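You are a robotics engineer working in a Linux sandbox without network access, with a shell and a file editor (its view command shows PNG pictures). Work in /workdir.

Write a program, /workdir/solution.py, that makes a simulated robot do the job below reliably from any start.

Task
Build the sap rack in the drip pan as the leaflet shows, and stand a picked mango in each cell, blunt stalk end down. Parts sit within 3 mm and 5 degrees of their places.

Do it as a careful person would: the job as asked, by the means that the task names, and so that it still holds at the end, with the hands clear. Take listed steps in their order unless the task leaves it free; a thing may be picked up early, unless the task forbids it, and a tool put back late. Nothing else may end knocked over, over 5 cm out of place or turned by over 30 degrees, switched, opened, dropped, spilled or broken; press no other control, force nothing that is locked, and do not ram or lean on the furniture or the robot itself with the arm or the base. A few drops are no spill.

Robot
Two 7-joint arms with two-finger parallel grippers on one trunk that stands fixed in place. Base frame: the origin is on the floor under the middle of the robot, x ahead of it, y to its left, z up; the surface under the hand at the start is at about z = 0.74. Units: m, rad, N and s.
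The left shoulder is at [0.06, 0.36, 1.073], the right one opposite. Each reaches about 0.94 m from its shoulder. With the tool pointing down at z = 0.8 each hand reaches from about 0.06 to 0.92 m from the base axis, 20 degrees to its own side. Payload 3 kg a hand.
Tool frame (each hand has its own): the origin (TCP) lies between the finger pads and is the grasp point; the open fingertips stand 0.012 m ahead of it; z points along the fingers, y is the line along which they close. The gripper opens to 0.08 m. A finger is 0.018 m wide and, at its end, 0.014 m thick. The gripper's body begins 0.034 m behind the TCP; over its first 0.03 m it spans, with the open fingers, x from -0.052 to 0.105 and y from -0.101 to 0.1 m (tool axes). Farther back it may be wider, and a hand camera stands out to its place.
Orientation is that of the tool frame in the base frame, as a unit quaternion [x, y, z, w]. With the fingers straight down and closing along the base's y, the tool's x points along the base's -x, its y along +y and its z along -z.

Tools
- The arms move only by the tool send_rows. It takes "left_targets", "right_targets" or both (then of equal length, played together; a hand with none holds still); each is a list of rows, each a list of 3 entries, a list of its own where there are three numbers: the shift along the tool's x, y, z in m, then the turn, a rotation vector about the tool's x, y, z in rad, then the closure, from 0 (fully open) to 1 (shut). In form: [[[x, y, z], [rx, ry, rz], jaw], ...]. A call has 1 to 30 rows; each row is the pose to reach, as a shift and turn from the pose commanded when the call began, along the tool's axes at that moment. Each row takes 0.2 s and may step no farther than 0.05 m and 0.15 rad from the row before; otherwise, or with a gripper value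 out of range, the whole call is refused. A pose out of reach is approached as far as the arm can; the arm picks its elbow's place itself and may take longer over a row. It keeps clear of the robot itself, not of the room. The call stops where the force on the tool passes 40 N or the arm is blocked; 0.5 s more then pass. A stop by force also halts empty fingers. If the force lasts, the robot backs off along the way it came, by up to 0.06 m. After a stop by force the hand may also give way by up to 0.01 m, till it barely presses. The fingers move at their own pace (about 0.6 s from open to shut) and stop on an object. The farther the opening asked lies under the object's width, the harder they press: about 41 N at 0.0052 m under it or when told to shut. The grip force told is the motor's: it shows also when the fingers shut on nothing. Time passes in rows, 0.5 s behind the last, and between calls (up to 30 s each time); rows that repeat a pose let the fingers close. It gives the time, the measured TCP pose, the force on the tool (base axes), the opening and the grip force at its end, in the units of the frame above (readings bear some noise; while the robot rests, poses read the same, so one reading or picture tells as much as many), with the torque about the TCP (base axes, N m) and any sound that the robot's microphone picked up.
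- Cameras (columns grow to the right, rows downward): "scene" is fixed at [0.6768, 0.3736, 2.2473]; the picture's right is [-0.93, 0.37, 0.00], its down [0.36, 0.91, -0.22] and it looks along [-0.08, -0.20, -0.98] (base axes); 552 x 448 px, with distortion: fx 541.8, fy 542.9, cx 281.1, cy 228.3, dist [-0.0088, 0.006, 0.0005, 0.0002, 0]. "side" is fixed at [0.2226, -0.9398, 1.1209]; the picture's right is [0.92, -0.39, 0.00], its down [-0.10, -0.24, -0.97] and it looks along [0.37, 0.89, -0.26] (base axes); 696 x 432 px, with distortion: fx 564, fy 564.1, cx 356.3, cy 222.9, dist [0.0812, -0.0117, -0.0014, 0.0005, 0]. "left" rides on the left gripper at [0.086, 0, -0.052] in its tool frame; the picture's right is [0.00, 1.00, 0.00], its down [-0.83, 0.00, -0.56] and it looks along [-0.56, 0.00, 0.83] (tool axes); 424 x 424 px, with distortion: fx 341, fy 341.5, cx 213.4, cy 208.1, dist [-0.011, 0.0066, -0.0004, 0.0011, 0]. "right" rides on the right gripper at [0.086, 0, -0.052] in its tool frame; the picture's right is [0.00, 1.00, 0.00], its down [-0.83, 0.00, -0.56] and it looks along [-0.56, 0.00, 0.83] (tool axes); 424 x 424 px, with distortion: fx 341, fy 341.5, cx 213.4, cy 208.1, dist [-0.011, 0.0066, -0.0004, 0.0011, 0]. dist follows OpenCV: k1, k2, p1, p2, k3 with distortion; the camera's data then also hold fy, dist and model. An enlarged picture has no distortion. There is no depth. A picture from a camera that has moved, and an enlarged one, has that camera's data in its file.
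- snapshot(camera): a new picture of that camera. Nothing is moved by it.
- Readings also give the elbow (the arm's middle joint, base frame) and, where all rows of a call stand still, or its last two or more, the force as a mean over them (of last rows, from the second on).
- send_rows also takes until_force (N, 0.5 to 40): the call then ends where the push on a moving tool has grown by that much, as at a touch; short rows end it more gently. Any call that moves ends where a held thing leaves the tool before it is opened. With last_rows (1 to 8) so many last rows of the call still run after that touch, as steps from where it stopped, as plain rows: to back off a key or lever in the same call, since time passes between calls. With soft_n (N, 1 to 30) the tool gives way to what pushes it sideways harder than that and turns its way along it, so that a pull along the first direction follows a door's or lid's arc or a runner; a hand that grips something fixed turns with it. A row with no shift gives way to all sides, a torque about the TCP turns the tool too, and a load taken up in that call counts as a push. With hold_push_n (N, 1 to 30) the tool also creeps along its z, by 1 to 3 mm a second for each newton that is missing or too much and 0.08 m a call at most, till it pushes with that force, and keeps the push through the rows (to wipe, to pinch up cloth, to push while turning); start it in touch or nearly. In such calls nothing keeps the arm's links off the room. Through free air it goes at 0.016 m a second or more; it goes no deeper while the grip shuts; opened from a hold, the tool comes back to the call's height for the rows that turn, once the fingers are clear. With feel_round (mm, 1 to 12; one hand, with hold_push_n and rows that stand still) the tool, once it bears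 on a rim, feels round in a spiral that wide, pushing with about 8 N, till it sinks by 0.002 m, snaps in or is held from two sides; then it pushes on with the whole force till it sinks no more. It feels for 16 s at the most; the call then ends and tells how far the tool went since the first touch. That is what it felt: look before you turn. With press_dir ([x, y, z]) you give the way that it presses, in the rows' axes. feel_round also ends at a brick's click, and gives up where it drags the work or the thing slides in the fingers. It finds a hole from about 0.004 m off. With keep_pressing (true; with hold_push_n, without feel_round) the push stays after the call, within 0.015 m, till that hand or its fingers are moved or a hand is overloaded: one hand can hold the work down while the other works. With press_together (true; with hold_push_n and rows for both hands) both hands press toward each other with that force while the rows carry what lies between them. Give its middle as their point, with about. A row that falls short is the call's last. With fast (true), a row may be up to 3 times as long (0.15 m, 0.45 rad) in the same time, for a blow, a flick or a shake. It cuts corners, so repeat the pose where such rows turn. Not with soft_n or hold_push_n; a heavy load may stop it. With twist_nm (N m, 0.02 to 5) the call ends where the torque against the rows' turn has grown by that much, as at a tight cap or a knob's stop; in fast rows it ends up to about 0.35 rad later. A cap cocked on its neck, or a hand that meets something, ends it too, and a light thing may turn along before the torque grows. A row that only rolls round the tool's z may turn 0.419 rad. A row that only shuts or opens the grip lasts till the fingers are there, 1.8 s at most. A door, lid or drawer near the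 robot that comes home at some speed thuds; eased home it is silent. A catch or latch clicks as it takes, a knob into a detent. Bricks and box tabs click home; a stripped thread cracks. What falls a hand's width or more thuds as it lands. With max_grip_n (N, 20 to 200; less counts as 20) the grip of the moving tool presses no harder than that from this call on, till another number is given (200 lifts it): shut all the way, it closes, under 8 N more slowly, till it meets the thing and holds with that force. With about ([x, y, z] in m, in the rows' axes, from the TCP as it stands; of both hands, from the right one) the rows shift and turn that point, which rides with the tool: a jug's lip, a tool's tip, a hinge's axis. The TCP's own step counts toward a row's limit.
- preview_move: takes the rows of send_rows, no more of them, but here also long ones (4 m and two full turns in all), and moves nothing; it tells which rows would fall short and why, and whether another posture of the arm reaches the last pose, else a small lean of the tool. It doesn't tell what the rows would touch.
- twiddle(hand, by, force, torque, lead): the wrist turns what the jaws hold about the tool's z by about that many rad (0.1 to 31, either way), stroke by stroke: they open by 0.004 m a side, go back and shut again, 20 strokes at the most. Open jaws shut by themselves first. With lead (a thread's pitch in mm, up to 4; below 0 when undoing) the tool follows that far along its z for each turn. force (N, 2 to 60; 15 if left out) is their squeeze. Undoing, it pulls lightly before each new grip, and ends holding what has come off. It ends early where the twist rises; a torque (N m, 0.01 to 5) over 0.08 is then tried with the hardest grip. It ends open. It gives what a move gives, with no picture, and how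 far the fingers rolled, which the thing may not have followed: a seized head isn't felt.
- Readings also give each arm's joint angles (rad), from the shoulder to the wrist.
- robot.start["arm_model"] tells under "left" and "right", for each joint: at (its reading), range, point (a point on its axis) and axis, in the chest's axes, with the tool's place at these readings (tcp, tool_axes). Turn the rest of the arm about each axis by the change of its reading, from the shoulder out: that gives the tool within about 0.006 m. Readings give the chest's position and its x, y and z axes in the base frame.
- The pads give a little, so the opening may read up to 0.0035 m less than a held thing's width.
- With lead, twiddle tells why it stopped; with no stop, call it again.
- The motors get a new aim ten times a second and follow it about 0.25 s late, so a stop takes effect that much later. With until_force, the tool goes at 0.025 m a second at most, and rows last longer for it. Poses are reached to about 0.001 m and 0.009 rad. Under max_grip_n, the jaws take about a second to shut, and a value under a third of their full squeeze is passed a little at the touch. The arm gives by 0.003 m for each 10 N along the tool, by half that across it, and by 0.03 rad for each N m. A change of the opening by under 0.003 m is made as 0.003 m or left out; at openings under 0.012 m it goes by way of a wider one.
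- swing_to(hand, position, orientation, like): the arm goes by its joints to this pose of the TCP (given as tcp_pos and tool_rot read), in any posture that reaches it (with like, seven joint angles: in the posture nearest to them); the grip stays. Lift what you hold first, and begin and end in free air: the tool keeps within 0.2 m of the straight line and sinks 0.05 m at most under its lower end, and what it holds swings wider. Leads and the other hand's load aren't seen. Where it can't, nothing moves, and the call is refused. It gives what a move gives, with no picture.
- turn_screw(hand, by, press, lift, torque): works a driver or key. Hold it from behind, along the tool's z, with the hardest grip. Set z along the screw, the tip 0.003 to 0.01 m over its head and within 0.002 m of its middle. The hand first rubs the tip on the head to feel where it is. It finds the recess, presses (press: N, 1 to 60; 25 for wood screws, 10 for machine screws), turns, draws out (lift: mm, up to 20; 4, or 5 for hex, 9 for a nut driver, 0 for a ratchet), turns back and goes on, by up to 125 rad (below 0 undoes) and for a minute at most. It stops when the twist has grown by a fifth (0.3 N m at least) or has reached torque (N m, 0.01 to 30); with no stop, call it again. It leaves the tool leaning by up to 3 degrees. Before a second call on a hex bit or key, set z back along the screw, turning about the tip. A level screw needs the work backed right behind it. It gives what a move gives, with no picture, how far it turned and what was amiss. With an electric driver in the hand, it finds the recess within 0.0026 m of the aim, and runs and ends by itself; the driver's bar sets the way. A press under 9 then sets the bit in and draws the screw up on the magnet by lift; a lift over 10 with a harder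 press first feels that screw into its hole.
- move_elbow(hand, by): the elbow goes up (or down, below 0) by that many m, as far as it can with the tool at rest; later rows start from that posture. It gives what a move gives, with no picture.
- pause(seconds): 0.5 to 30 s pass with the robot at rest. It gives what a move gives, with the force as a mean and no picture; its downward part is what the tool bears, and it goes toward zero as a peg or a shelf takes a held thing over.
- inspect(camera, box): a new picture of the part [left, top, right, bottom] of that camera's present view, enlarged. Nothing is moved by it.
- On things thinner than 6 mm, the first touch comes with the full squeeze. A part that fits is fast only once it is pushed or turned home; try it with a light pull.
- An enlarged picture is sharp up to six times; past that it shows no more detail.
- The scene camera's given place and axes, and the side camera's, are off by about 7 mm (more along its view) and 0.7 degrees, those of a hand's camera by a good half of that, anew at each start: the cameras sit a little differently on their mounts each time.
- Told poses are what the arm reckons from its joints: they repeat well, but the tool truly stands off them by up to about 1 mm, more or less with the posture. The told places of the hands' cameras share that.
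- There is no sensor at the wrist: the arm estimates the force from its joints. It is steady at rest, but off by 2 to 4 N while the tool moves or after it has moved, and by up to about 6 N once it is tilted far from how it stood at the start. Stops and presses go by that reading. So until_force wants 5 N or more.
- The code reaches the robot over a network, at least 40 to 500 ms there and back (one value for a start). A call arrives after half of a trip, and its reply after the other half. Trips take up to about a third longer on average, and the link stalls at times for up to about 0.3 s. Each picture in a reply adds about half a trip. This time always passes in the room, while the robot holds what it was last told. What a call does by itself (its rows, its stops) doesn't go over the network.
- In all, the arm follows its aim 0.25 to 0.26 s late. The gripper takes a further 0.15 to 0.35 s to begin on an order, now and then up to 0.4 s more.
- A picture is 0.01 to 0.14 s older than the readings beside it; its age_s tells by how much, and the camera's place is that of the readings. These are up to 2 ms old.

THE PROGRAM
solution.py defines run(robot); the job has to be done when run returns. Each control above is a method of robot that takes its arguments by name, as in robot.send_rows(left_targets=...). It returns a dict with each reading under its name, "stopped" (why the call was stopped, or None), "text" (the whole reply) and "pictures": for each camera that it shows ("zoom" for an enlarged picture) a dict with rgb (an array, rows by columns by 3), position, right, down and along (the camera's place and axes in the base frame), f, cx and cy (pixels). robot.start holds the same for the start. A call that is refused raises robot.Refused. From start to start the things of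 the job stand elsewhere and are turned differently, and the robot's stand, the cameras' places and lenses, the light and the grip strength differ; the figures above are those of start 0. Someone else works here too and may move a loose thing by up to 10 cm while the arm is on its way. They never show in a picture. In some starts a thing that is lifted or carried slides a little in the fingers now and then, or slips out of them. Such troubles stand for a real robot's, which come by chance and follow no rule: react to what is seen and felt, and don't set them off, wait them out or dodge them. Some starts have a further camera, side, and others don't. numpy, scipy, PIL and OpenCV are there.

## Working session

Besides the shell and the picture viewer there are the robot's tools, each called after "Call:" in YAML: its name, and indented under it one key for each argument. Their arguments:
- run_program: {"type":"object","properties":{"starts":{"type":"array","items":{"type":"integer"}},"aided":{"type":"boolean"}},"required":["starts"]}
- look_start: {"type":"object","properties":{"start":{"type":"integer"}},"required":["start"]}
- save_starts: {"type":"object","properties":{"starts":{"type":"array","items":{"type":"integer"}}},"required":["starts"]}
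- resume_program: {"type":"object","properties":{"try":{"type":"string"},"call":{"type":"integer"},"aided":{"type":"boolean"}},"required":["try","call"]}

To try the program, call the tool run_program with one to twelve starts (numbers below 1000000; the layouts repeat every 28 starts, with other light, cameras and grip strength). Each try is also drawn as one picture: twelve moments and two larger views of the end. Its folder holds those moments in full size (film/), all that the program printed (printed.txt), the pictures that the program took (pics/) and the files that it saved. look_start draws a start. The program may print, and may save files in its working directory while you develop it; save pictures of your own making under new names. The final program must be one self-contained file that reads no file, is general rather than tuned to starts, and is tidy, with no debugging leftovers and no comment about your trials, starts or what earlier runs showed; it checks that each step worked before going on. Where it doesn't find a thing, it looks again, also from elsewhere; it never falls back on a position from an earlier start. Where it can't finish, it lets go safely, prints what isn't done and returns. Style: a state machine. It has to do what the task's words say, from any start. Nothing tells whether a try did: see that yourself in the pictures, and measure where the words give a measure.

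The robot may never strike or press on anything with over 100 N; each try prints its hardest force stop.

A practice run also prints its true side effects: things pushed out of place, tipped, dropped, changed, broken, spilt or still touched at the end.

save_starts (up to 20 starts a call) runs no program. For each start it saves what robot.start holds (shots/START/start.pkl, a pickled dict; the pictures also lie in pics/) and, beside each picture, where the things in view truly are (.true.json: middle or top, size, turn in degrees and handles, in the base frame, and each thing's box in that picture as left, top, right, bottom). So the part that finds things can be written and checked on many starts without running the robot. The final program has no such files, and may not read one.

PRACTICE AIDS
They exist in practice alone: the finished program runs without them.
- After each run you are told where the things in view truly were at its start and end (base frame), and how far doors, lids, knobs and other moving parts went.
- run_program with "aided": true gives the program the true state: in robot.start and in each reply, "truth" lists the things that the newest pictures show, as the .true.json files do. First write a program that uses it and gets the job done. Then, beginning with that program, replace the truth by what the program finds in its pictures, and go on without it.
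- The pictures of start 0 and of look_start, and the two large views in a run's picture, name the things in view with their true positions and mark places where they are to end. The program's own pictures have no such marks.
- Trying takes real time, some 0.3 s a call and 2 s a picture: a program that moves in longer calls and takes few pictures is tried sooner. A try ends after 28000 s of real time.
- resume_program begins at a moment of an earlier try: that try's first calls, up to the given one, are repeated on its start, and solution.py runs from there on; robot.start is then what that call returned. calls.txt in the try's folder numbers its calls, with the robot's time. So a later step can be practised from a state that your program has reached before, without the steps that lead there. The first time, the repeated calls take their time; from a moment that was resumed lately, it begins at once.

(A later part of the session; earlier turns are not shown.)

```bash
cd /workdir && cat src/f_job.py
```

```text
# ---------------------------------------------------------------- the job

SURE = 0.45
IN_STORE = leeway(2, 0.5, 0.3, 1.5, 0.3, 0.5)
IN_RACK = leeway(2, 2, 3, 2, 2, 2)
LYING = leeway(10, 10, 0.5, 0.2, 0.5, 8)
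STANDING = leeway(5, 5, 5, 10, 10, 10)
IN_HAND = {MANGO: leeway(3, 1, 3, 3, 5, 3), ROD: leeway(0.01, 0.15, 2, 0.01, 2, 0.2)}
FLAT_IN_HAND = leeway(2, 0.15, 2, 0.3, 2, 0.2)
TOUCH = 8


class State(Enum):
    SURVEY = auto()
    CALIBRATE = auto()
    CHOOSE = auto()
    APPROACH = auto()
    GRASP = auto()
    CARRY = auto()
    INSERT = auto()
    RELEASE = auto()
    CHECK = auto()
    RECOVER = auto()
    FINISH = auto()
    DONE = auto()


class Job:
    """The state machine. Each state is the method of its name and gives the next state."""
    PATIENCE = 3

    def __init__(self, robot):
        link = Link(robot)
        self.arms = [Arm(link, "right"), Arm(link, "left")]
        self.room = Room(self.arms)
        self.plan = None
        self.views = []
        self.doubtful = []
        self.calibrated = False
        self.setbacks = 0

    def run(self):
        state = State.SURVEY
        while state is not State.DONE:
            try:
                state = getattr(self, state.name.lower())()
            except Setback as setback:
                print(f"{state.name.lower()}: {setback}")
                state = State.DONE if state is State.FINISH else State.RECOVER

    @property
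    def pan(self):
        return self.room.pan

    def take_turn(self, arm):
        """Get the other arm out of this one's way."""
        self.room.park(self.room.other(arm))

    # ------------------------------------------------------------ finding things

    def survey(self):
        """Look the table over from above and find everything on it."""
        self.views = []
        free = [arm for arm in self.arms[::-1] if not arm.riders]
        across = [(0.45, -0.16), (0.72, -0.16)] if len(free) == 1 else []
        for arm in free:
            self.take_turn(arm)
            views = []
            for x, y in [(0.45, 0.36), (0.72, 0.36), (0.72, 0.1), (0.45, 0.1)] + across:
                tool = arm.aim(turn(y=12 * DEG) @ POINT_DOWN, np.array([x, arm.side * y, TABLE]), 0.56)
                if self.room.visit(arm, [tool]):
                    views.append(arm.look())
            if not self.calibrated:
                arm.cast = colour_cast([view.picture for view in views])
                for view in views:
                    view.classify()
                fit({}, views, [], ROUGH, calibrate=True)
            self.views += views
        table = TableMap(self.views)
        for kind in (PAN, STAND, REST, LEAFLET):
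            if self.room.all(kind):
                self.follow_fixture(*self.room.all(kind))
            else:
                self.find_fixture(kind, table)
        self.find_mangoes(table)
        self.doubtful = [body for kind in LEAFLET_ORDER for body in self.room.loose(kind)]
        return State.CHOOSE if self.calibrated else State.CALIBRATE

    def best_views(self, body):
        def off_centre(view):
            return np.linalg.norm(view.project(body.corners)[0] - view.centre + (0, 40), axis=1).max()

        return sorted(self.views, key=off_centre)[:2]

    def lock_on(self, body, freedom):
        """Fit a thing that is roughly placed to the survey's best views of it."""
        views = self.best_views(body)
        search_nearby(body, views, self.room.bodies, 15 * MM, 6 * DEG, 3 * MM)
        return fit({body: freedom}, views, self.room.bodies)[body]

    def find_fixture(self, kind, table):
        body = Body(kind, np.eye(4))
        body.riders = [Body(part, frame, body) for part, frame in STORES.get(kind, ())]
        yaws = np.arange(*{PAN: (0, 180), LEAFLET: (-120, -60)}.get(kind, (0, 360)), 3) * DEG
        results = []
        for x, y, yaw in table.find(*FOOTPRINTS[kind], 3, yaws, apart=0.02):
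            body.frame = level(x, y, TABLE, yaw)
            results.append((self.lock_on(body, ON_TABLE), body.frame))
        share, body.frame = max(results, key=lambda result: result[0], default=(0, body.frame))
        if share < 0.3:
            raise Setback(f"the {kind.name} was not found")
        self.room.bodies += [body] + body.riders

    def follow_fixture(self, body):
        """Find a thing again that may have been pushed aside. An empty store can't be told from the table."""
        before = body.frame
        if body.pieces() and self.lock_on(body, ON_TABLE) < SURE:
            body.frame = before
            search_nearby(body, self.best_views(body), self.room.bodies, 0.13, 45 * DEG, 8 * MM)
            if self.lock_on(body, ON_TABLE) < 0.3:
                body.frame = before
                raise Setback(f"the {body.kind.name} was not found")

    def find_mangoes(self, table):
        self.room.bodies = [body for body in self.room.bodies if body.kind is not MANGO or body.base]
        for x, y, yaw in table.find(*FOOTPRINTS[MANGO], 12, np.arange(0, 180, 10) * DEG, apart=0.045):
            if len(self.room.all(MANGO)) == len(MANGO.seats):
                break
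            if distances(np.array([[x, y, TABLE + 0.02]]), 0, self.room.slabs(), floor=0) < 0.012:
                continue
            body, results = Body(MANGO, np.eye(4)), []
            for end, flipped in product((0, np.pi), (False, True)):
                body.frame = lying_mango(x, y, yaw + end, flipped)
                results.append((self.lock_on(body, leeway(10, 10, 1, 3, 2, 8)), body.frame))
            share, body.frame = max(results, key=lambda result: result[0])
            if share > 0.4:
                body.frame = laid_down(body.frame)
                self.room.bodies.append(body)

    def calibrate(self):
        """Find how each camera sits on its hand, from all round the parts that wait near it."""
        stores = self.room.all(STAND) + self.room.all(REST)
        for arm in self.arms:
            self.take_turn(arm)
            store = max(stores, key=lambda body: arm.side * body.pose[1, 3])
            views = []
            for roll in (-70, 0, 70):
                tools = [arm.aim(turn(z=(roll + extra) * DEG) @ turn(y=12 * DEG) @ POINT_DOWN,
                                 store.pose[:3, 3] + 0.04 * UP, 0.3) for extra in (0, -0.4 * roll)]
                if any(self.room.visit(arm, [tool]) for tool in tools):
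                    views.append(arm.look())
            search_nearby(store, views, self.room.bodies, 8 * MM, 2 * DEG, 2 * MM)
            fit({store: ON_TABLE}, views, self.room.bodies, calibrate=True)
            views += [view for view in self.views if view.arm is arm]
            shares = fit({store: ON_TABLE, self.pan: ON_TABLE}, views, self.room.bodies, calibrate=True)
            if shares[store] < SURE:
                raise Setback(f"the {arm.name} camera could not be calibrated")
        self.calibrated = True
        return State.CHOOSE

    def confirm(self, free, views):
        """Fit things to new pictures; all of them have to be about where they were thought to be."""
        before = {body: body.frame for body in free}
        shares = fit(free, views, self.room.bodies)
        worst = min(free, key=shares.get)
        if shares[worst] < SURE:
            for body, frame in before.items():
                body.frame = frame
            raise Setback(f"the {worst.kind.name} is not where it was")

    # ------------------------------------------------------------ planning

    def choose(self):
        """Plan the next step of the leaflet; but first move aside what the rack would wall in."""
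        room = self.room
        kinds = [kind for kind in LEAFLET_ORDER if room.free_seats(kind)]
        if not kinds:
            return State.FINISH
        if not room.loose(kinds[0]):
            raise Setback(f"a {kinds[0].name} is missing")
        self.doubtful = [body for body in self.doubtful if body.kind in kinds[1:]
                         and room.cost_to_seat(body, room.free_seats(body.kind)) > AWKWARD]
        detours = (room.detour(body, room.free_seats(body.kind)) for body in self.doubtful
                   if not any(arm.riders for arm in self.arms))
        self.plan = next(filter(None, detours), None) or room.next_move(kinds[0])
        if not self.plan:
            raise Setback(f"there is no way to bring a {kinds[0].name} to the rack")
        self.doubtful = [body for body in self.doubtful if body is not self.plan.body]
        return State.CARRY if self.plan.over_thing is None else State.APPROACH

    # ------------------------------------------------------------ taking a thing

    def approach(self):
        """Come down over the thing, measuring it on the way."""
        arm, body, grip = self.plan.arm, self.plan.body, self.plan.grip
        self.take_turn(arm)
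        arm.set_opening(grip.width + grip.play)
        self.room.travel(arm, self.plan.over_thing)
        for height in (HOVER, 0.05):
            arm.glide(shift(z=height) @ body.pose @ grip.frame)
            view = arm.look((body.base or body).corners)
            if body.base is None:
                self.confirm({body: LYING}, [view])
            else:
                self.confirm({body.base: ON_TABLE}, [view])
                fit({body: IN_STORE}, [view], self.room.bodies, FINE)
        return State.GRASP

    def grasp(self):
        arm, body, grip = self.plan.arm, self.plan.body, self.plan.grip
        tool = body.pose @ grip.frame
        arm.settle(shift(z=0.04) @ tool)
        arm.glide(tool, 5 * MM, until_force=TOUCH)
        arm.settle(tool)
        if body.kind is MANGO:
            arm.close_gently(grip.width)
        else:
            arm.set_opening(0, max_grip_n=45)
        if not arm.holds(body.kind):
            raise Setback(f"the fingers missed the {body.kind.name}")
        body.rebase(arm)
        body.frame = inverse(grip.frame)
        arm.glide(shift(z=0.025) @ tool, 5 * MM, until_force=2 * TOUCH)
        arm.glide(shift(z=HOVER) @ tool)
        return State.CARRY

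    # ------------------------------------------------------------ placing it

    def tool_at_goal(self, height=0.0):
        return shift(z=height) @ self.plan.goal.pose @ inverse(self.plan.body.frame)

    def measure_load(self, view):
        """Find how the thing lies in the fingers."""
        arm, body = self.plan.arm, self.plan.body
        if not arm.holds(body.kind):
            raise Setback(f"the {body.kind.name} has slipped out of the fingers")
        load = Body(GRIPPED_MANGO if body.kind is MANGO else body.kind, body.frame, arm)
        freedom = {load: IN_HAND.get(body.kind, FLAT_IN_HAND)}
        results = [(fit(freedom, [view], [])[load], load.frame)]
        if results[0][0] < 0.7:
            slides = grid(span(15 * MM, 2.5 * MM), [0], span(15 * MM, 2.5 * MM)) @ arm.pose[:3, :3].T
            search(load, [arm.pose @ turn(y=a) @ body.frame for a in span(45 * DEG, 3 * DEG)],
                   slides, [view], [], 2 * MM)
            results.append((fit(freedom, [view], [])[load], load.frame))
        body.frame = max(results, key=lambda result: result[0])[1]

    def line_up(self, height):
        """Go to a height over the goal and measure the thing in the hand and what is to take it."""
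        arm, body, goal = self.plan.arm, self.plan.body, self.plan.goal
        arm.glide(self.tool_at_goal(height))
        view = arm.look()
        self.measure_load(view)
        if body.kind is not MANGO:
            self.confirm({goal.base: ON_TABLE}, [view])

    def carry(self):
        arm, body, goal = self.plan.arm, self.plan.body, self.plan.goal
        self.take_turn(arm)
        if body.kind is MANGO and goal.base:
            self.confirm({self.pan: ON_TABLE}, [self.room.overlook(arm, self.pan, 0.3)])
        self.room.travel(arm, self.plan.over_goal)
        self.line_up(HOVER)
        return State.INSERT

    def insert(self):
        """Lower the thing into its seat; where it lands on an edge, try again a little aside."""
        arm, body, goal = self.plan.arm, self.plan.body, self.plan.goal
        entry = body.kind.entry
        for aside in (0, 1, -1, 2, -2):
            self.line_up(entry + 8 * MM)
            step = shift(*goal.pose[:3, 0] * aside * MM * (body.kind is not MANGO))
            arm.settle(step @ self.tool_at_goal(entry + 4 * MM))
            arm.line(step @ self.tool_at_goal(-0.7 * MM), 2.5 * MM, until_force=TOUCH)
            if body.pose[2, 3] - goal.pose[2, 3] < (6 if body.kind is MANGO else 2) * MM:
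                return State.RELEASE
            arm.glide(shift(z=0.01) @ arm.pose, 5 * MM)
        raise Setback(f"the {body.kind.name} does not go into its place")

    def release(self):
        arm, body, goal = self.plan.arm, self.plan.body, self.plan.goal
        body.rebase(goal.base)
        arm.set_opening(arm.opening + 0.01)
        arm.glide(shift(z=0.04) @ arm.pose, 5 * MM, until_force=TOUCH)
        arm.glide(shift(z=HOVER - 0.04) @ arm.pose)
        return State.CHECK

    def check(self):
        """See that the thing sits in its seat."""
        arm, body, goal = self.plan.arm, self.plan.body, self.plan.goal
        if goal.base is None:
            body.frame = laid_down(body.frame)
        if goal.base is not self.pan:
            return State.CHOOSE
        views = [] if body.kind is MANGO else [arm.look()]
        views.append(self.room.overlook(arm, self.pan, 0.3))
        if body.kind is MANGO:
            place = body.pose
            frames = [shift(*place[:3, 3] - 0.035 * UP) @ turn(x * DEG, y * DEG) @ shift(z=0.035) @ pose(place[:3, :3])
                      for x, y in grid(span(21, 7), span(21, 7))]
            search(body, frames, grid(span(4 * MM, 2 * MM), span(4 * MM, 2 * MM), [0]), views, self.room.bodies, 2 * MM)
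        fit({self.pan: ON_TABLE, body: STANDING if body.kind is MANGO else IN_RACK}, views, self.room.bodies)
        body.seat = goal.seat
        if body.kind is not MANGO:
            body.frame = goal.frame
        return State.CHOOSE

    # ------------------------------------------------------------ trouble and the end

    def recover(self):
        """Back away from the trouble, so as to look at everything anew."""
        self.setbacks += 1
        if self.setbacks > self.PATIENCE:
            return State.FINISH
        for arm in self.arms:
            for body in list(arm.riders):
                if not arm.holds(body.kind):
                    self.room.forget(body)
            if not arm.riders and arm.squeeze > 1.5:
                arm.set_opening(arm.opening + 0.01)
            rise = TABLE + 0.24 - arm.pose[2, 3]
            if rise > 0:
                arm.line(shift(z=min(rise, HOVER)) @ arm.pose, 0.01, until_force=2 * TOUCH)
        return State.SURVEY

    def finish(self):
        for arm in self.arms:
            self.room.park(arm)
        return State.DONE


def run(robot):
    Job(robot).run()
```

```bash
cd /workdir && cat src/a_head.py src/b_shapes.py
```

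```text
"""Build the sap rack in the drip pan and stand a mango in each cell, stalk end down.

The hand cameras measure everything by fitting edge models of the parts to their
pictures. A state machine (Job) takes the parts in the leaflet's order: end plates,
bearer rods, side rails, dividers, mangoes.

Lengths are in metres, except in the drawings of the parts, which are in millimetres.
A pose is a 4 x 4 matrix.
"""
from dataclasses import dataclass, replace
from enum import Enum, auto
from functools import cache
from itertools import product

import cv2
import numpy as np
from scipy.interpolate import CubicSpline
from scipy.optimize import linear_sum_assignment
from scipy.spatial.transform import Rotation

MM = 1e-3
DEG = np.pi / 180
TABLE = 0.74
UP = np.array([0.0, 0.0, 1.0])


# ---------------------------------------------------------------- poses

def pose(rotation=np.eye(3), position=(0, 0, 0)):
    result = np.eye(4)
    result[:3, :3], result[:3, 3] = rotation, position
    return result


def shift(x=0.0, y=0.0, z=0.0):
    return pose(position=(x, y, z))


def turn(x=0.0, y=0.0, z=0.0):
    return pose(Rotation.from_rotvec([x, y, z]).as_matrix())


def level(x, y, z, yaw):
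    return shift(x, y, z) @ turn(z=yaw)


def spun(frame, angle):
    """The pose turned about the vertical through its origin."""
    return pose((turn(z=angle) @ frame)[:3, :3], frame[:3, 3])


def inverse(frame):
    return pose(frame[:3, :3].T, -frame[:3, :3].T @ frame[:3, 3])


def from_vector(vector):
    """The pose of a shift and a rotation vector."""
    return shift(*vector[:3]) @ turn(*vector[3:])


def to_vector(frame):
    return np.r_[frame[:3, 3], Rotation.from_matrix(frame[:3, :3]).as_rotvec()]


def gap(first, second):
    """Distance and angle between two poses."""
    vector = to_vector(inverse(first) @ second)
    return np.linalg.norm(vector[:3]), np.linalg.norm(vector[3:])


def apply(frame, points):
    return np.asarray(points) @ frame[:3, :3].T + frame[:3, 3]


def heading(frame):
    return np.arctan2(frame[1, 0], frame[0, 0])


def unit(vectors):
    return vectors / np.maximum(np.linalg.norm(vectors, axis=-1, keepdims=True), 1e-12)


def ramp(values, zero, one):
    return np.clip((values - zero) / (one - zero), 0, 1)


def grid(*axes):
    return np.array(list(product(*axes)), float)


def span(half, step):
    return np.arange(-round(half / step), round(half / step) + 1) * step


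POINT_DOWN = turn(y=np.pi)
HALF_TURN = turn(z=np.pi)


# ---------------------------------------------------------------- drawings of the parts

class Shape:
    """Points on the edges of a one-coloured thing, and the blocks that hide what is behind it.

    A sample is a point, the edge's direction and the normals on both its sides. One
    without a direction lies on a smooth surface and shows only on the outline.
    """

    def __init__(self, colour, samples, blocks=()):
        samples = np.array(samples, float).reshape(-1, 4, 3)
        self.colour = colour
        self.points, self.along = samples[:, 0] * MM, samples[:, 1]
        self.normals = samples[:, 2:]
        self.smooth = ~self.along.any(axis=1)
        self.blocks = np.array(blocks, float).reshape(-1, 3, 2) * MM

    def facing(self, eye):
        """Points, directions, outward normals and outline flags of the edges turned to the eye."""
        sight = unit(eye - self.points)
        front = np.einsum("nkj,nj->nk", self.normals, sight) > 0
        outline = front[:, 0] != front[:, 1]
        keep = outline | (front[:, 0] & ~self.smooth)
        outward = self.normals[keep].sum(axis=1)
        along = np.where(self.smooth[keep, None], unit(np.cross(outward, sight[keep])),
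                         self.along[keep])
        return self.points[keep], along, outward, outline[keep]


def edge(start, end, first, second):
    start, end = np.array(start, float), np.array(end, float)
    count = int(np.clip(round(np.linalg.norm(end - start) / 2.5), 1, 50))
    return [(start + (end - start) * (i + 0.5) / count, unit(end - start), first, second)
            for i in range(count)]


def prism(profile, near, far):
    """Edge samples of an anticlockwise x-z profile drawn out along y."""
    corners = np.array(profile, float)
    sides = unit(np.roll(corners, -1, axis=0) - corners)
    normals = [(dz, 0, -dx) for dx, dz in sides]
    samples = []
    for i, ((x, z), (x2, z2)) in enumerate(zip(corners, np.roll(corners, -1, axis=0))):
        samples += edge((x, near, z), (x2, near, z2), normals[i], (0, -1, 0))
        samples += edge((x, far, z), (x2, far, z2), normals[i], (0, 1, 0))
        if sides[i - 1, 0] * sides[i, 1] > sides[i - 1, 1] * sides[i, 0]:
            samples += edge((x, near, z), (x, far, z), normals[i], normals[i - 1])
    return samples


def block_edges(x0, x1, y0, y1, z0, z1):
    return prism([(x0, z0), (x1, z0), (x1, z1), (x0, z1)], y0, y1)


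def lathe(stations, radii, centres=0.0, flatness=1.0, around=32):
    """Smooth samples of a body of elliptic sections along x."""
    angle = np.linspace(0, 2 * np.pi, around, endpoint=False)
    stations, radii, centres = (np.broadcast_to(v, np.shape(stations))[:, None]
                                for v in (stations, radii, centres))
    skin = np.stack([stations + 0 * angle, centres + radii * np.cos(angle),
                     flatness * radii * np.sin(angle)], axis=-1)
    normal = unit(np.cross(np.roll(skin, -1, 1) - np.roll(skin, 1, 1), np.gradient(skin, axis=0)))
    pairs = [(skin, np.roll(skin, 1, 1), normal, np.roll(normal, 1, 1)),
             (skin[1:], skin[:-1], normal[1:], normal[:-1])]
    return [sample for a, b, first, second in pairs
            for sample in np.stack([(a + b) / 2, 0 * a, first, second], axis=2).reshape(-1, 4, 3)]


def slotted(colour, half, height, top=(), bottom=()):
    """A 5 mm plate with chamfered slots (place, width, depth); the origin is under its middle."""
    profile, cuts = [(-half, 0)], []
    for x, width, depth in sorted(bottom):
        a, b = x - width / 2, x + width / 2
        profile += [(a - 2, 0), (a, 2), (a, depth), (b, depth), (b, 2), (b + 2, 0)]
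        cuts.append((a, b, depth, height))
    profile += [(half, 0), (half, height)]
    for x, width, depth in sorted(top, reverse=True):
        a, b, foot = x - width / 2, x + width / 2, height - depth
        profile += [(b + 2, height), (b, height - 2), (b, foot),
                    (a, foot), (a, height - 2), (a - 2, height)]
        cuts.append((a, b, 0, foot))
    profile.append((-half, height))
    blocks, x = [], -half
    for a, b, z0, z1 in sorted(cuts):
        blocks += [(x, a, -2.5, 2.5, 0, height), (a, b, -2.5, 2.5, z0, z1)]
        x = b
    blocks.append((x, half, -2.5, 2.5, 0, height))
    return Shape(colour, prism(profile, -2.5, 2.5), blocks)


def rod_shape():
    samples = lathe(np.linspace(-140, 140, 57), 3.85, around=24)
    for side in (-1, 1):
        samples += lathe(np.array([143.5, 145.5])[::side] * side, 7, around=24)
        for x, face in ((142.5, -1), (146.5, 1)):
            for angle in np.linspace(0, 2 * np.pi, 36, endpoint=False):
                c, s = np.cos(angle), np.sin(angle)
                samples.append(((side * x, 7 * c, 7 * s), (0, -s, c), (0, c, s), (side * face, 0, 0)))
    return Shape("steel", samples, [(-146, 146, -2.9, 2.9, -2.9, 2.9),
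                                   (-146.5, -142.5, -5, 5, -5, 5), (142.5, 146.5, -5, 5, -5, 5)])


def mango_shape(squash=1.0):
    """A mango; its x points to the stalk, and a grip squashes it along y."""
    widths = [0, 6.1, 12.1, 17.6, 22.1, 25.4, 27.3, 28.1, 27.3, 24.0, 17.8, 9.5, 0]
    angle = np.linspace(0.04, np.pi - 0.04, 48)
    stations = -59.1 * np.cos(angle)
    radii = CubicSpline(np.linspace(0, np.pi, len(widths)), widths)(angle)
    centres = np.polyval([-1.62, 2.19, -6.03, 0, 1.5], stations / 55)
    return Shape("green", lathe(stations, squash * radii, squash * centres, 0.862 / squash, around=40),
                 [(-48, 52, -14, 6, -8, 8), (-28, 42, -17, 17, -13, 13), (-8, 28, -22, 24, -9, 9),
                  (-8, 28, -10, 12, -20, 20)])


def pan_shapes():
    samples, blocks = [], []
    for x in (-138, 138):
        samples += prism([(x + 2.9, 3), (x + 10, 3), (x + 10, 26), (x + 4.9, 26), (x + 2.9, 24)], -53, 53)
        samples += prism([(x - 10, 3), (x - 2.9, 3), (x - 2.9, 24), (x - 4.9, 26), (x - 10, 26)], -53, 53)
        stops = [(x - 10, x + 10, 53, 58.7, 3, 21.5), (x - 10, x + 10, -58.7, -53, 3, 21.5)]
        samples += [sample for stop in stops for sample in block_edges(*stop)]
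        blocks += stops + [(x + 2.9, x + 10, -53, 53, 3, 26), (x - 10, x - 2.9, -53, 53, 3, 26)]
    sockets = Shape("dark", [s for s in samples if s[0][2] > 8], blocks)
    walls = [(-164.7, 164.7, 63.4, 65.8, 0, 16), (-164.7, 164.7, -65.8, -63.4, 0, 16),
             (162.3, 164.7, -65.8, 65.8, 0, 16), (-164.7, -162.3, -65.8, 65.8, 0, 16)]
    rim = [s for wall in walls for s in block_edges(*wall) if s[0][2] == 16]
    return [sockets, Shape("grey", rim, walls)]


def finger_shape(opening):
    """The black pads as the hand's camera sees them, in the tool frame."""
    to_camera = np.array([1, 0, -0.6])
    samples, blocks = [], []
    for side in (-1, 1):
        y = opening / MM / 2
        for start, end, outward in (((8.7, 8.5, 9.18), (8.55, 2.2, 9.16), (1, 0, 1)),
                                    ((-8, 6.6, -6.5), (-8, 1.2, -6.5), (-1, 0, -1)),
                                    ((8.7, 9.47, 7), (8.67, 9.38, -4), (0, 1, 0))):
            a, b = ((np.add(p, (0, y, 0))) * (1, side, 1) for p in (start, end))
            samples += [(a + (b - a) * f, unit(b - a), 9 * to_camera,
                         np.multiply(outward, (1, side, 1)) - 9 * to_camera)
                        for f in np.linspace(0, 1, 12)]
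        blocks += [(-9.5, 9.5, *sorted((side * y, side * (y + 15.5))), -7.5, 11.5),
                   (-11, 11, *sorted((side * (y + 7), side * (y + 27))), -36, -7)]
    return Shape("dark", samples), Shape("dark", [], blocks)


def slab(x0, x1, y0, y1, z0, z1, frame=np.eye(4), rounding=0.0):
    """An obstacle: the frame of its middle, its half sizes and a radius all round."""
    low, high = np.array([x0, y0, z0]) * MM, np.array([x1, y1, z1]) * MM
    return frame @ shift(*(low + high) / 2), (high - low) / 2, rounding * MM


def ball(x, y, z, radius):
    return slab(x, x, y, y, z, z, rounding=radius)


@dataclass(eq=False)
class Kind:
    """What is known of a sort of thing, in its own frame."""
    name: str
    pieces: list                # (shape, pose) for the cameras
    slabs: list                 # its bulk, for keeping clear of it
    seats: list = ()            # its places in the pan's frame
    entry: float = 0.0          # the height over its seat at which it first meets the rack
    grip_height: float = 0.0    # where the fingers take it
    thickness: float = 5 * MM

    @property
    def corners(self):
        return np.concatenate([apply(frame, grid(*[(-h - radius, h + radius) for h in half]))
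                               for frame, half, radius in self.slabs])

    @property
    def balls(self):
        """Centres and radii of balls that fill it."""
        rows = []
        for frame, half, radius in self.slabs:
            steps = [np.linspace(-h, h, int(2 * h / 0.025) + 2) if h > 0.008 else [0] for h in half]
            rows += [(*p, radius + half.min()) for p in apply(frame, grid(*steps))]
        return np.array(rows)


def whole(*shapes):
    return [(shape, np.eye(4)) for shape in shapes]


FLOOR = 5 * MM
RACK_TOP = FLOOR + 95 * MM
CELL = 69 * MM
LEAFLET_LEAN = turn(x=-36 * DEG)

PLATE = Kind("end plate",
             whole(slotted("pale", 52, 95, top=[(-34.5, 6, 18), (-17, 9, 60), (17, 9, 60), (34.5, 6, 18)])),
             [slab(-52, 52, -2.5, 2.5, 0, 95)],
             [level(x * CELL, 0, FLOOR, 90 * DEG) for x in (-2, 2)],
             entry=23 * MM, grip_height=84 * MM)
ROD = Kind("bearer rod", whole(rod_shape()), [slab(-142.5, 142.5, 0, 0, 0, 0, rounding=4)],
           [shift(0, y * MM, FLOOR + 39 * MM) for y in (-17, 17)],
           entry=62 * MM, grip_height=2.5 * MM, thickness=8 * MM)
RAIL = Kind("side rail",
            whole(slotted("blue", 152, 36, top=[(x, 6, 18) for x in (-69, 0, 69)],
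                          bottom=[(-138, 6, 18), (138, 6, 18)])),
            [slab(-152, 152, -2.5, 2.5, 0, 36)],
            [shift(0, y * CELL, RACK_TOP - 36 * MM) for y in (-0.5, 0.5)],
            entry=36 * MM, grip_height=28 * MM)
DIVIDER = Kind("cell divider", whole(slotted("orange", 52, 36, bottom=[(-34.5, 6, 18), (34.5, 6, 18)])),
               [slab(-52, 52, -2.5, 2.5, 0, 36)],
               [level(x * CELL, 0, RACK_TOP - 36 * MM, 90 * DEG) for x in (-1, 0, 1)],
               entry=36 * MM, grip_height=28 * MM)
MANGO = Kind("mango", whole(mango_shape()),
             [ball(-46, -5, 0, 13.5), ball(-31, -1, 0, 20), ball(-12, 1, 0, 24.5),
              ball(10, 1.5, 0, 27), ball(31, 0, 0, 26)],
             [shift(x * CELL, 0, FLOOR + 94 * MM) @ turn(y=90 * DEG) for x in (-1.5, -0.5, 0.5, 1.5)],
             entry=68 * MM, thickness=51.8 * MM)
GRIPPED_MANGO = replace(MANGO, pieces=whole(mango_shape(squash=0.955)))
PAN = Kind("drip pan", whole(*pan_shapes()),
           [slab(-165, 165, -66, 66, 0, 16), slab(128, 148, -59, 59, 0, 26), slab(-148, -128, -59, 59, 0, 26)])
STAND = Kind("plate stand", [], [slab(-35, 35, -105, 105, 0, 8), slab(-28, -12, -105, 105, 0, 20),
                                 slab(12, 28, -105, 105, 0, 20)])
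REST = Kind("rail rest", [], [slab(-116, -100, -82, 82, 0, 22), slab(100, 116, -82, 82, 0, 22),
                              slab(-116, 116, -11, 11, 0, 8)])
LEAFLET = Kind("leaflet",
               [(Shape("pale", [s for s in block_edges(-210, 210, 0, 1, 0, 328) if s[0][2] < 120]),
                 LEAFLET_LEAN)],
               [slab(-210, 210, 0, 200, 0, 328, LEAFLET_LEAN), slab(-1500, 1500, 215, 500, 0, 1500)])

PITCH = 42 * MM
STORES = {STAND: [(kind, shift(0, (i - 2) * PITCH, 8 * MM))
                  for i, kind in enumerate([PLATE] * 2 + [DIVIDER] * 3)],
          REST: [(kind, shift(0, (i - 1.5) * PITCH, 21 * MM if kind is ROD else 8 * MM))
                 for i, kind in enumerate([ROD] * 2 + [RAIL] * 2)]}
LEAFLET_ORDER = [PLATE, ROD, RAIL, DIVIDER, MANGO]


def lying_mango(x, y, yaw, flipped):
    return level(x, y, TABLE + 23.5 * MM, yaw) @ turn(y=-6.2 * DEG) @ turn(x=np.pi * flipped)


def laid_down(frame):
    """The pose at rest on the table of a mango that was about at this one."""
    return lying_mango(*frame[:2, 3], heading(frame), frame[2, 2] < 0)


class Body:
    """A thing in the room. Its pose is told in the frame of its base: a body, an arm or none."""

    def __init__(self, kind, frame, base=None):
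        self.kind, self.frame, self.base = kind, frame, base
        self.riders = []
        self.seat = None

    def rebase(self, base):
        place = self.pose
        if self.base is not None:
            self.base.riders.remove(self)
        self.base = base
        if base is not None:
            base.riders.append(self)
        self.pose = place

    @property
    def pose(self):
        return self.frame if self.base is None else self.base.pose @ self.frame

    @pose.setter
    def pose(self, place):
        self.frame = place if self.base is None else inverse(self.base.pose) @ place

    def pieces(self, without=()):
        """Its shapes and those of the bodies that ride on it, in its own frame."""
        return self.kind.pieces + [(shape, rider.frame @ local) for rider in self.riders
                                   if rider not in without for shape, local in rider.kind.pieces]

    @property
    def corners(self):
        return np.concatenate([apply(body.pose, body.kind.corners) for body in [self] + self.riders])
```

```bash
cd /workdir && cat src/c_vision.py
```

```text
# ---------------------------------------------------------------- seeing

WOOD_CHROMA = np.array([0.18, -0.21])


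def chroma(rgb):
    logs = np.log(rgb + 8)
    return logs[..., ::2] - logs[..., 1:2]


def colour_cast(pictures):
    """How far a camera's colours are off, judged by the wood that fills most of its pictures."""
    values = np.concatenate([chroma(cv2.blur(p["rgb"].astype(np.float32), (3, 3))).reshape(-1, 2)
                             for p in pictures])
    warmth = values[:, 0] - values[:, 1]
    low, high = np.percentile(warmth, (45, 85))
    return np.median(values[(warmth > low) & (warmth < high)], axis=0) - WOOD_CHROMA


def lookup(image, pixels):
    """The image's values at an array of pixel places."""
    places = pixels.reshape(len(pixels), -1, 2).astype(np.float32)
    values = cv2.remap(image, places, None, cv2.INTER_LINEAR, borderMode=cv2.BORDER_REPLICATE)
    return values.reshape(pixels.shape[:-1] + image.shape[2:])


class View:
    """A picture of a hand's camera, with a map of the likelihood of each colour."""

    def __init__(self, picture, arm):
        self.arm, self.tool, self.opening = arm, arm.pose, arm.opening
        self.picture = picture
        self.focal = picture["f"]
        self.centre = np.array([picture["cx"], picture["cy"]]) - 0.3
        self.rgb = cv2.GaussianBlur(picture["rgb"].astype(np.float32), (0, 0), 0.8)
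        self.nudge = np.eye(4)
        self.classify()

    def classify(self):
        red, blue = np.moveaxis(chroma(self.rgb) - self.arm.cast, -1, 0)
        warm, green, light = (red - blue) / 2, -(red + blue) / 2, self.rgb.mean(axis=2)
        grey = ramp(warm, 0.15, 0.09) * ramp(warm, -0.2, -0.12) * ramp(green, 0.14, 0.08)
        maps = dict(orange=ramp(warm, 0.32, 0.44), green=ramp(green, 0.08, 0.17),
                    blue=ramp(warm, -0.1, -0.26) * ramp(green, 0.16, 0.08),
                    grey=grey, steel=grey, pale=grey * ramp(light, 50, 70), dark=grey * ramp(light, 80, 55))
        self.maps = {name: values.astype(np.float32) for name, values in maps.items()}

    @property
    def camera(self):
        return self.tool @ self.nudge @ self.arm.mount

    def place_of(self, body):
        """The body's pose at the time of this picture."""
        return self.tool @ self.nudge @ body.frame if body.base is self.arm else body.pose

    def project(self, points):
        """Pixels and depths."""
        local = apply(inverse(self.camera), points)
        depth = np.maximum(local[..., 2], 1e-3)
        return local[..., :2] / depth[..., None] * self.focal + self.centre, depth

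    def holds(self, pixels):
        return ((pixels > 3) & (pixels < np.array(self.rgb.shape[1::-1]) - 4)).all(axis=-1)

    def screens(self, bodies):
        """The (pose, blocks) of all that can hide something in this picture."""
        found = [(self.tool @ self.nudge, finger_shape(self.opening)[1].blocks)]
        for body in bodies:
            found += [(self.place_of(body) @ local, shape.blocks)
                      for shape, local in body.kind.pieces if len(shape.blocks)]
        return found

    def hidden(self, points, screens):
        covered = np.zeros(len(points), bool)
        for frame, blocks in screens:
            back = inverse(frame)
            start = apply(back, points)
            way = unit(apply(back, self.camera[:3, 3]) - start) + 1e-9
            bounds = np.stack([blocks[..., 0].min(axis=0), blocks[..., 1].max(axis=0)], axis=-1)
            near = np.flatnonzero(rays_hit(start, way, bounds[None]) & ~covered)
            covered[near] = rays_hit(start[near], way[near], blocks)
        return covered

    def edges(self, shape, frame, screens):
        """Visible samples: points, pixels, outward normals, outline flags, weights, pixels per m."""
        points, along, outward, outline = shape.facing(apply(inverse(frame), self.camera[:3, 3]))
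        world = apply(frame, points)
        pixels, depth = self.project(world)
        along, outward = (self.project(apply(frame, points + 1e-4 * way))[0] - pixels
                          for way in (along, unit(outward)))
        scale = self.focal / depth
        weight = np.minimum(np.linalg.norm(along, axis=1) / (1e-4 * scale), 1)
        normal = unit(along[:, ::-1] * (1, -1))
        normal[(normal * outward).sum(axis=1) < 0] *= -1
        keep = self.holds(pixels) & (depth > 0.02) & (weight > 0.15)
        keep[keep] = ~self.hidden(world[keep], screens)
        return [a[keep] for a in (world, pixels, normal, outline, weight, scale)]

    def match(self, shape, frame, screens, reach):
        """Look across each visible sample, about `reach` far, for an edge of the shape's colour."""
        points, pixels, normal, outline, weight, scale = self.edges(shape, frame, screens)
        if not len(points):
            return None
        spread = np.maximum(reach * scale, 1.5)
        steps = span(min(1.5 * spread.max(), 60) + 3, 1.0)
        line = pixels[:, None] + steps[:, None] * normal[:, None]
        sideways = normal[:, None, ::-1] * (1, -1)
        profile = sum(lookup(self.rgb, line + k * sideways) for k in (-1.5, 0, 1.5)) / 3
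        colour = lookup(self.maps[shape.colour], line)
        if shape.colour == "steel":     # it mirrors the table at its rim, and differs only in hue
            profile = np.dstack([profile, 80 * colour])
        slope = np.linalg.norm(np.gradient(profile, axis=1), axis=2)
        inside, outside = np.roll(colour, 2, axis=1), np.roll(colour, -2, axis=1)
        evidence = np.where(outline[:, None], inside * (1 - 0.5 * outside), 0.7 * inside * outside)
        peak = (slope >= np.roll(slope, 1, 1)) & (slope > np.roll(slope, -1, 1)) & (slope > 2)
        peak[:, :2] = peak[:, -2:] = False
        merit = peak * slope / (slope + 10) * (0.1 + evidence)
        rows = np.arange(len(points))
        best = (merit * np.exp(-0.5 * (steps / spread[:, None]) ** 2)).argmax(axis=1)
        best = np.clip(best, 1, len(steps) - 2)
        before, at, after = (slope[rows, best + k] for k in (-1, 0, 1))
        fraction = 0.5 * (before - after) / np.minimum(before - 2 * at + after, -1e-6)
        miss = steps[best] + np.clip(fraction, -0.5, 0.5)
        tolerance = np.maximum(0.5 * reach * scale, 0.6)
        good = peak[rows, best] & (evidence[rows, best] > 0.25) & (abs(miss) < 2 * tolerance)
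        camera = inverse(self.camera)
        local = apply(camera, points)
        pull = np.c_[normal, -(normal * local[:, :2]).sum(axis=1) / local[:, 2]] * scale[:, None]
        return Match(points, pull @ camera[:3, :3], miss,
                     merit[rows, best] * np.sqrt(weight) / (1 + (miss / tolerance) ** 2) ** 2,
                     weight * outline, good)


def rays_hit(start, way, blocks):
    enter = (blocks[None, :, :, 0] + 0.15 * MM - start[:, None]) / way[:, None]
    leave = (blocks[None, :, :, 1] - 0.15 * MM - start[:, None]) / way[:, None]
    first, last = np.minimum(enter, leave).max(axis=2), np.maximum(enter, leave).min(axis=2)
    return (last > np.maximum(first, 2.2 * MM)).any(axis=1)


@dataclass
class Match:
    points: np.ndarray
    pull: np.ndarray        # pixels across the edge for each metre that a point moves
    miss: np.ndarray        # pixels from the sample to the edge found
    weight: np.ndarray
    outline: np.ndarray     # how much of the outline each sample stands for
    confirmed: np.ndarray   # whether it lies on an edge of the right colour

    def slopes(self, frame):
        """How the samples move across their edges with a small motion in this frame."""
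        pull = self.pull @ frame[:3, :3]
        return np.c_[pull, np.cross(apply(inverse(frame), self.points), pull)]


def leeway(x, y, z, roll, pitch, yaw):
    """Standard deviations of a pose along its own axes, from millimetres and degrees."""
    return np.array([x * MM, y * MM, z * MM, roll * DEG, pitch * DEG, yaw * DEG])


ON_TABLE = leeway(10, 10, 0.4, 0.1, 0.1, 5)
ARM_ERROR = leeway(0.2, 0.2, 0.2, 0.04, 0.04, 0.06)
MOUNT_ERROR = leeway(4, 4, 8, 0.5, 0.5, 0.5)
COARSE = (4, 3, 2, 1.2, 0.8, 0.6)
ROUGH = (15, 12, 9, 6) + COARSE
FINE = (1.5, 1, 0.7, 0.5)


def fit(free, views, scene, reaches=COARSE, calibrate=False):
    """Move the bodies in `free` (body: leeway) so that their edges lie on those in the views.

    With `calibrate`, the camera's mount is fitted too, with the fingers as a further target.
    Gives for each body the share of its visible outline that was confirmed, along its worst axis.
    """
    bodies, arm = list(free), views[0].arm
    stations = [next(i for i, other in enumerate(views) if gap(other.tool, view.tool)[0] < MM)
                for view in views]
    sigma = np.concatenate([*free.values(), *[ARM_ERROR] * len(views),
                            MOUNT_ERROR if calibrate else np.full(6, 1e-9)])
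    state = np.zeros(len(sigma))
    start, mount = [body.frame for body in bodies], arm.mount
    scene = list(scene) + [b for body in bodies for b in [body] + body.riders if b not in scene]
    for reach in reaches:
        normal, gradient = np.diag(sigma ** -2), -state / sigma ** 2
        seen, confirmed = np.zeros((2, len(bodies), 3))

        def add(match, *terms):
            slopes = np.zeros((len(match.miss), len(state)))
            for block, frame, sign in terms:
                slopes[:, 6 * block:6 * block + 6] = sign * match.slopes(frame)
            weighted = slopes.T * match.weight
            normal[:] += weighted @ slopes
            gradient[:] += weighted @ match.miss

        for view, station in zip(views, stations):
            screens, tool = view.screens(scene), view.tool @ view.nudge
            lens = (len(bodies) + len(views), view.camera, -1)
            for i, body in enumerate(bodies):
                place = view.place_of(body)
                terms = [(i, place, 1), lens]
                if body.base is not view.arm:
                    terms.append((len(bodies) + station, tool, -1))
                for shape, local in body.pieces(without=bodies):
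                    match = view.match(shape, place @ local, screens, reach * MM)
                    if match:
                        add(match, *terms)
                        telling = match.outline[:, None] * unit(match.pull @ place[:3, :3]) ** 2
                        seen[i] += telling.sum(axis=0)
                        confirmed[i] += telling[match.confirmed].sum(axis=0)
            match = calibrate and view.match(finger_shape(view.opening)[0], tool, [], reach * MM / 3)
            if match:
                match.weight *= 0.2
                add(match, lens)
        state += np.linalg.solve(normal, gradient)
        blocks = state.reshape(-1, 6)
        for body, frame, step in zip(bodies, start, blocks):
            body.frame = frame @ from_vector(step)
        for view, station in zip(views, stations):
            view.nudge = from_vector(blocks[len(bodies) + station])
        arm.mount = mount @ from_vector(blocks[-1])
    overall = confirmed.sum(axis=1) / np.maximum(seen.sum(axis=1), 15)
    return dict(zip(bodies, np.minimum(overall, ((confirmed + 3) / (seen + 3)).min(axis=1))))


def search(body, frames, shifts, views, scene, blur):
    """Put the body at the pose, out of `frames` moved by `shifts`, where its colours stand out most.

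    Gives that contrast, from 0 to 1. The frames and shifts are in the base frame.
    """
    others = [other for other in scene if other is not body and other.base is not body]
    scores = np.zeros((len(frames), len(shifts)))
    counts = np.zeros(len(frames))
    for view in views:
        screens, softened = view.screens(others), {}
        for i, frame in enumerate(frames):
            own = [(frame @ local, shape.blocks) for shape, local in body.pieces() if len(shape.blocks)]
            for shape, local in body.pieces():
                points, _, normal, outline, weight, scale = view.edges(shape, frame @ local, screens + own)
                chosen = np.flatnonzero(outline)
                if not len(chosen):
                    continue
                stride = len(chosen) // 50 + 1
                chosen = chosen[::stride]
                if shape.colour not in softened:
                    width = max(0.5 * blur * np.median(scale), 0.5)
                    softened[shape.colour] = cv2.GaussianBlur(view.maps[shape.colour], (0, 0), width)
                colour = softened[shape.colour]
                pixels = view.project(points[chosen] + shifts[:, None])[0]
                across = normal[chosen] * np.maximum(blur * scale[chosen], 1.5)[:, None]
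                contrast = (lookup(colour, pixels - across) - lookup(colour, pixels + across))
                scores[i] += stride * (contrast * view.holds(pixels)) @ weight[chosen]
                counts[i] += stride * weight[chosen].sum()
    scores /= np.maximum(counts, 0.7 * counts.max() + 1)[:, None]
    i, j = np.unravel_index(scores.argmax(), scores.shape)
    body.pose = shift(*shifts[j]) @ frames[i]
    return scores[i, j]


def search_nearby(body, views, scene, distance, angle, step):
    """Search for the body slid over the table and turned about the vertical."""
    place = body.pose
    radius = np.linalg.norm(body.corners[:, :2] - place[:2, 3], axis=1).max()
    frames = [spun(place, a) for a in span(angle, 1.5 * step / min(radius, 0.2))]
    shifts = grid(span(distance, step), span(distance, step), [0])
    return search(body, frames, shifts, views, scene, max(0.8 * step, 1.5 * MM))


class TableMap:
    """The views laid flat over the table, to find things by their footprints."""
    STEP = 3 * MM
    X, Y = np.arange(0.15, 1.15, STEP), np.arange(-0.7, 0.7, STEP)

    def __init__(self, views):
        self.views = views
        self.cells = np.stack(np.meshgrid(self.X, self.Y, [0.0]), axis=-1)[:, :, 0]

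    def layer(self, colour, height):
        total, count = 0, 0
        for view in self.views:
            points = self.cells + (0, 0, TABLE + height)
            pixels, depth = view.project(points)
            inside = view.holds(pixels) & (depth > 0.05)
            inside[inside] = ~view.hidden(points[inside], view.screens([]))
            total, count = total + inside * lookup(view.maps[colour], pixels), count + inside
        return (total / np.maximum(count, 1)).astype(np.float32)

    def find(self, footprint, height, count, yaws, apart=0.04):
        """The best places (x, y, yaw) for a footprint: rectangles (colour, weight, x0, x1, y0, y1)."""
        colours = {row[0] for row in footprint}
        layers = {colour: self.layer(colour, height) for colour in colours}
        reach = np.hypot(*np.abs([row[2:] for row in footprint]).reshape(-1, 2, 2).max(axis=(0, 2)))
        x, y = np.meshgrid(*[span(reach, self.STEP / MM)] * 2)
        scores = []
        for yaw in yaws:
            u, v = x * np.cos(yaw) + y * np.sin(yaw), y * np.cos(yaw) - x * np.sin(yaw)
            kernels = dict.fromkeys(colours, 0)
            for colour, weight, x0, x1, y0, y1 in footprint:
                inside = (u > x0) & (u < x1) & (v > y0) & (v < y1)
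                kernels[colour] = kernels[colour] + weight * inside / inside.sum()
            scores.append(sum(cv2.filter2D(layers[colour], -1, kernel.astype(np.float32),
                                           borderType=cv2.BORDER_CONSTANT)
                              for colour, kernel in kernels.items()))
        best, which = np.max(scores, axis=0), np.argmax(scores, axis=0)
        places = []
        while len(places) < count and best.max() > 0.15:
            cell = np.unravel_index(best.argmax(), best.shape)
            places.append((*self.cells[cell][:2], yaws[which[cell]]))
            best[np.linalg.norm(self.cells - self.cells[cell], axis=-1) < apart] = 0
        return places


def island(colour, half_x, half_y, y=0, margin=14, weight=1.0):
    """A footprint: a patch of a colour with none of it round about."""
    share = half_x * half_y / ((half_x + margin) * (half_y + margin))
    return [(colour, weight / (1 - share), -half_x, half_x, y - half_y, y + half_y),
            (colour, -weight / (1 - share), -half_x - margin, half_x + margin,
             y - half_y - margin, y + half_y + margin)]


FOOTPRINTS = {
    PAN: (island("grey", 165, 66) + [("dark", 0.25, x - 10, x + 10, -55, 55) for x in (-138, 138)]
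          + [("dark", -0.5, -110, 110, -50, 50)], 12 * MM),
    STAND: ([row for y in (0, 42, 84) for row in island("orange", 52, 8, y, weight=1 / 3)]
            + [("pale", 0.3, -52, 52, -95, -35)], 30 * MM),
    REST: ([row for y in (21, 63) for row in island("blue", 152, 8, y, weight=0.5)]
           + [("grey", 0.2, -140, 140, y - 5, y + 5) for y in (-63, -21)], 26 * MM),
    LEAFLET: ([("pale", 1, -205, 205, 0, 45), ("pale", -0.6, -210, 210, -35, 0),
               ("pale", -0.2, -260, -215, 0, 30), ("pale", -0.2, 215, 260, 0, 30)], 0.0),
    MANGO: (island("green", 50, 23, margin=10), 25 * MM),
}
```

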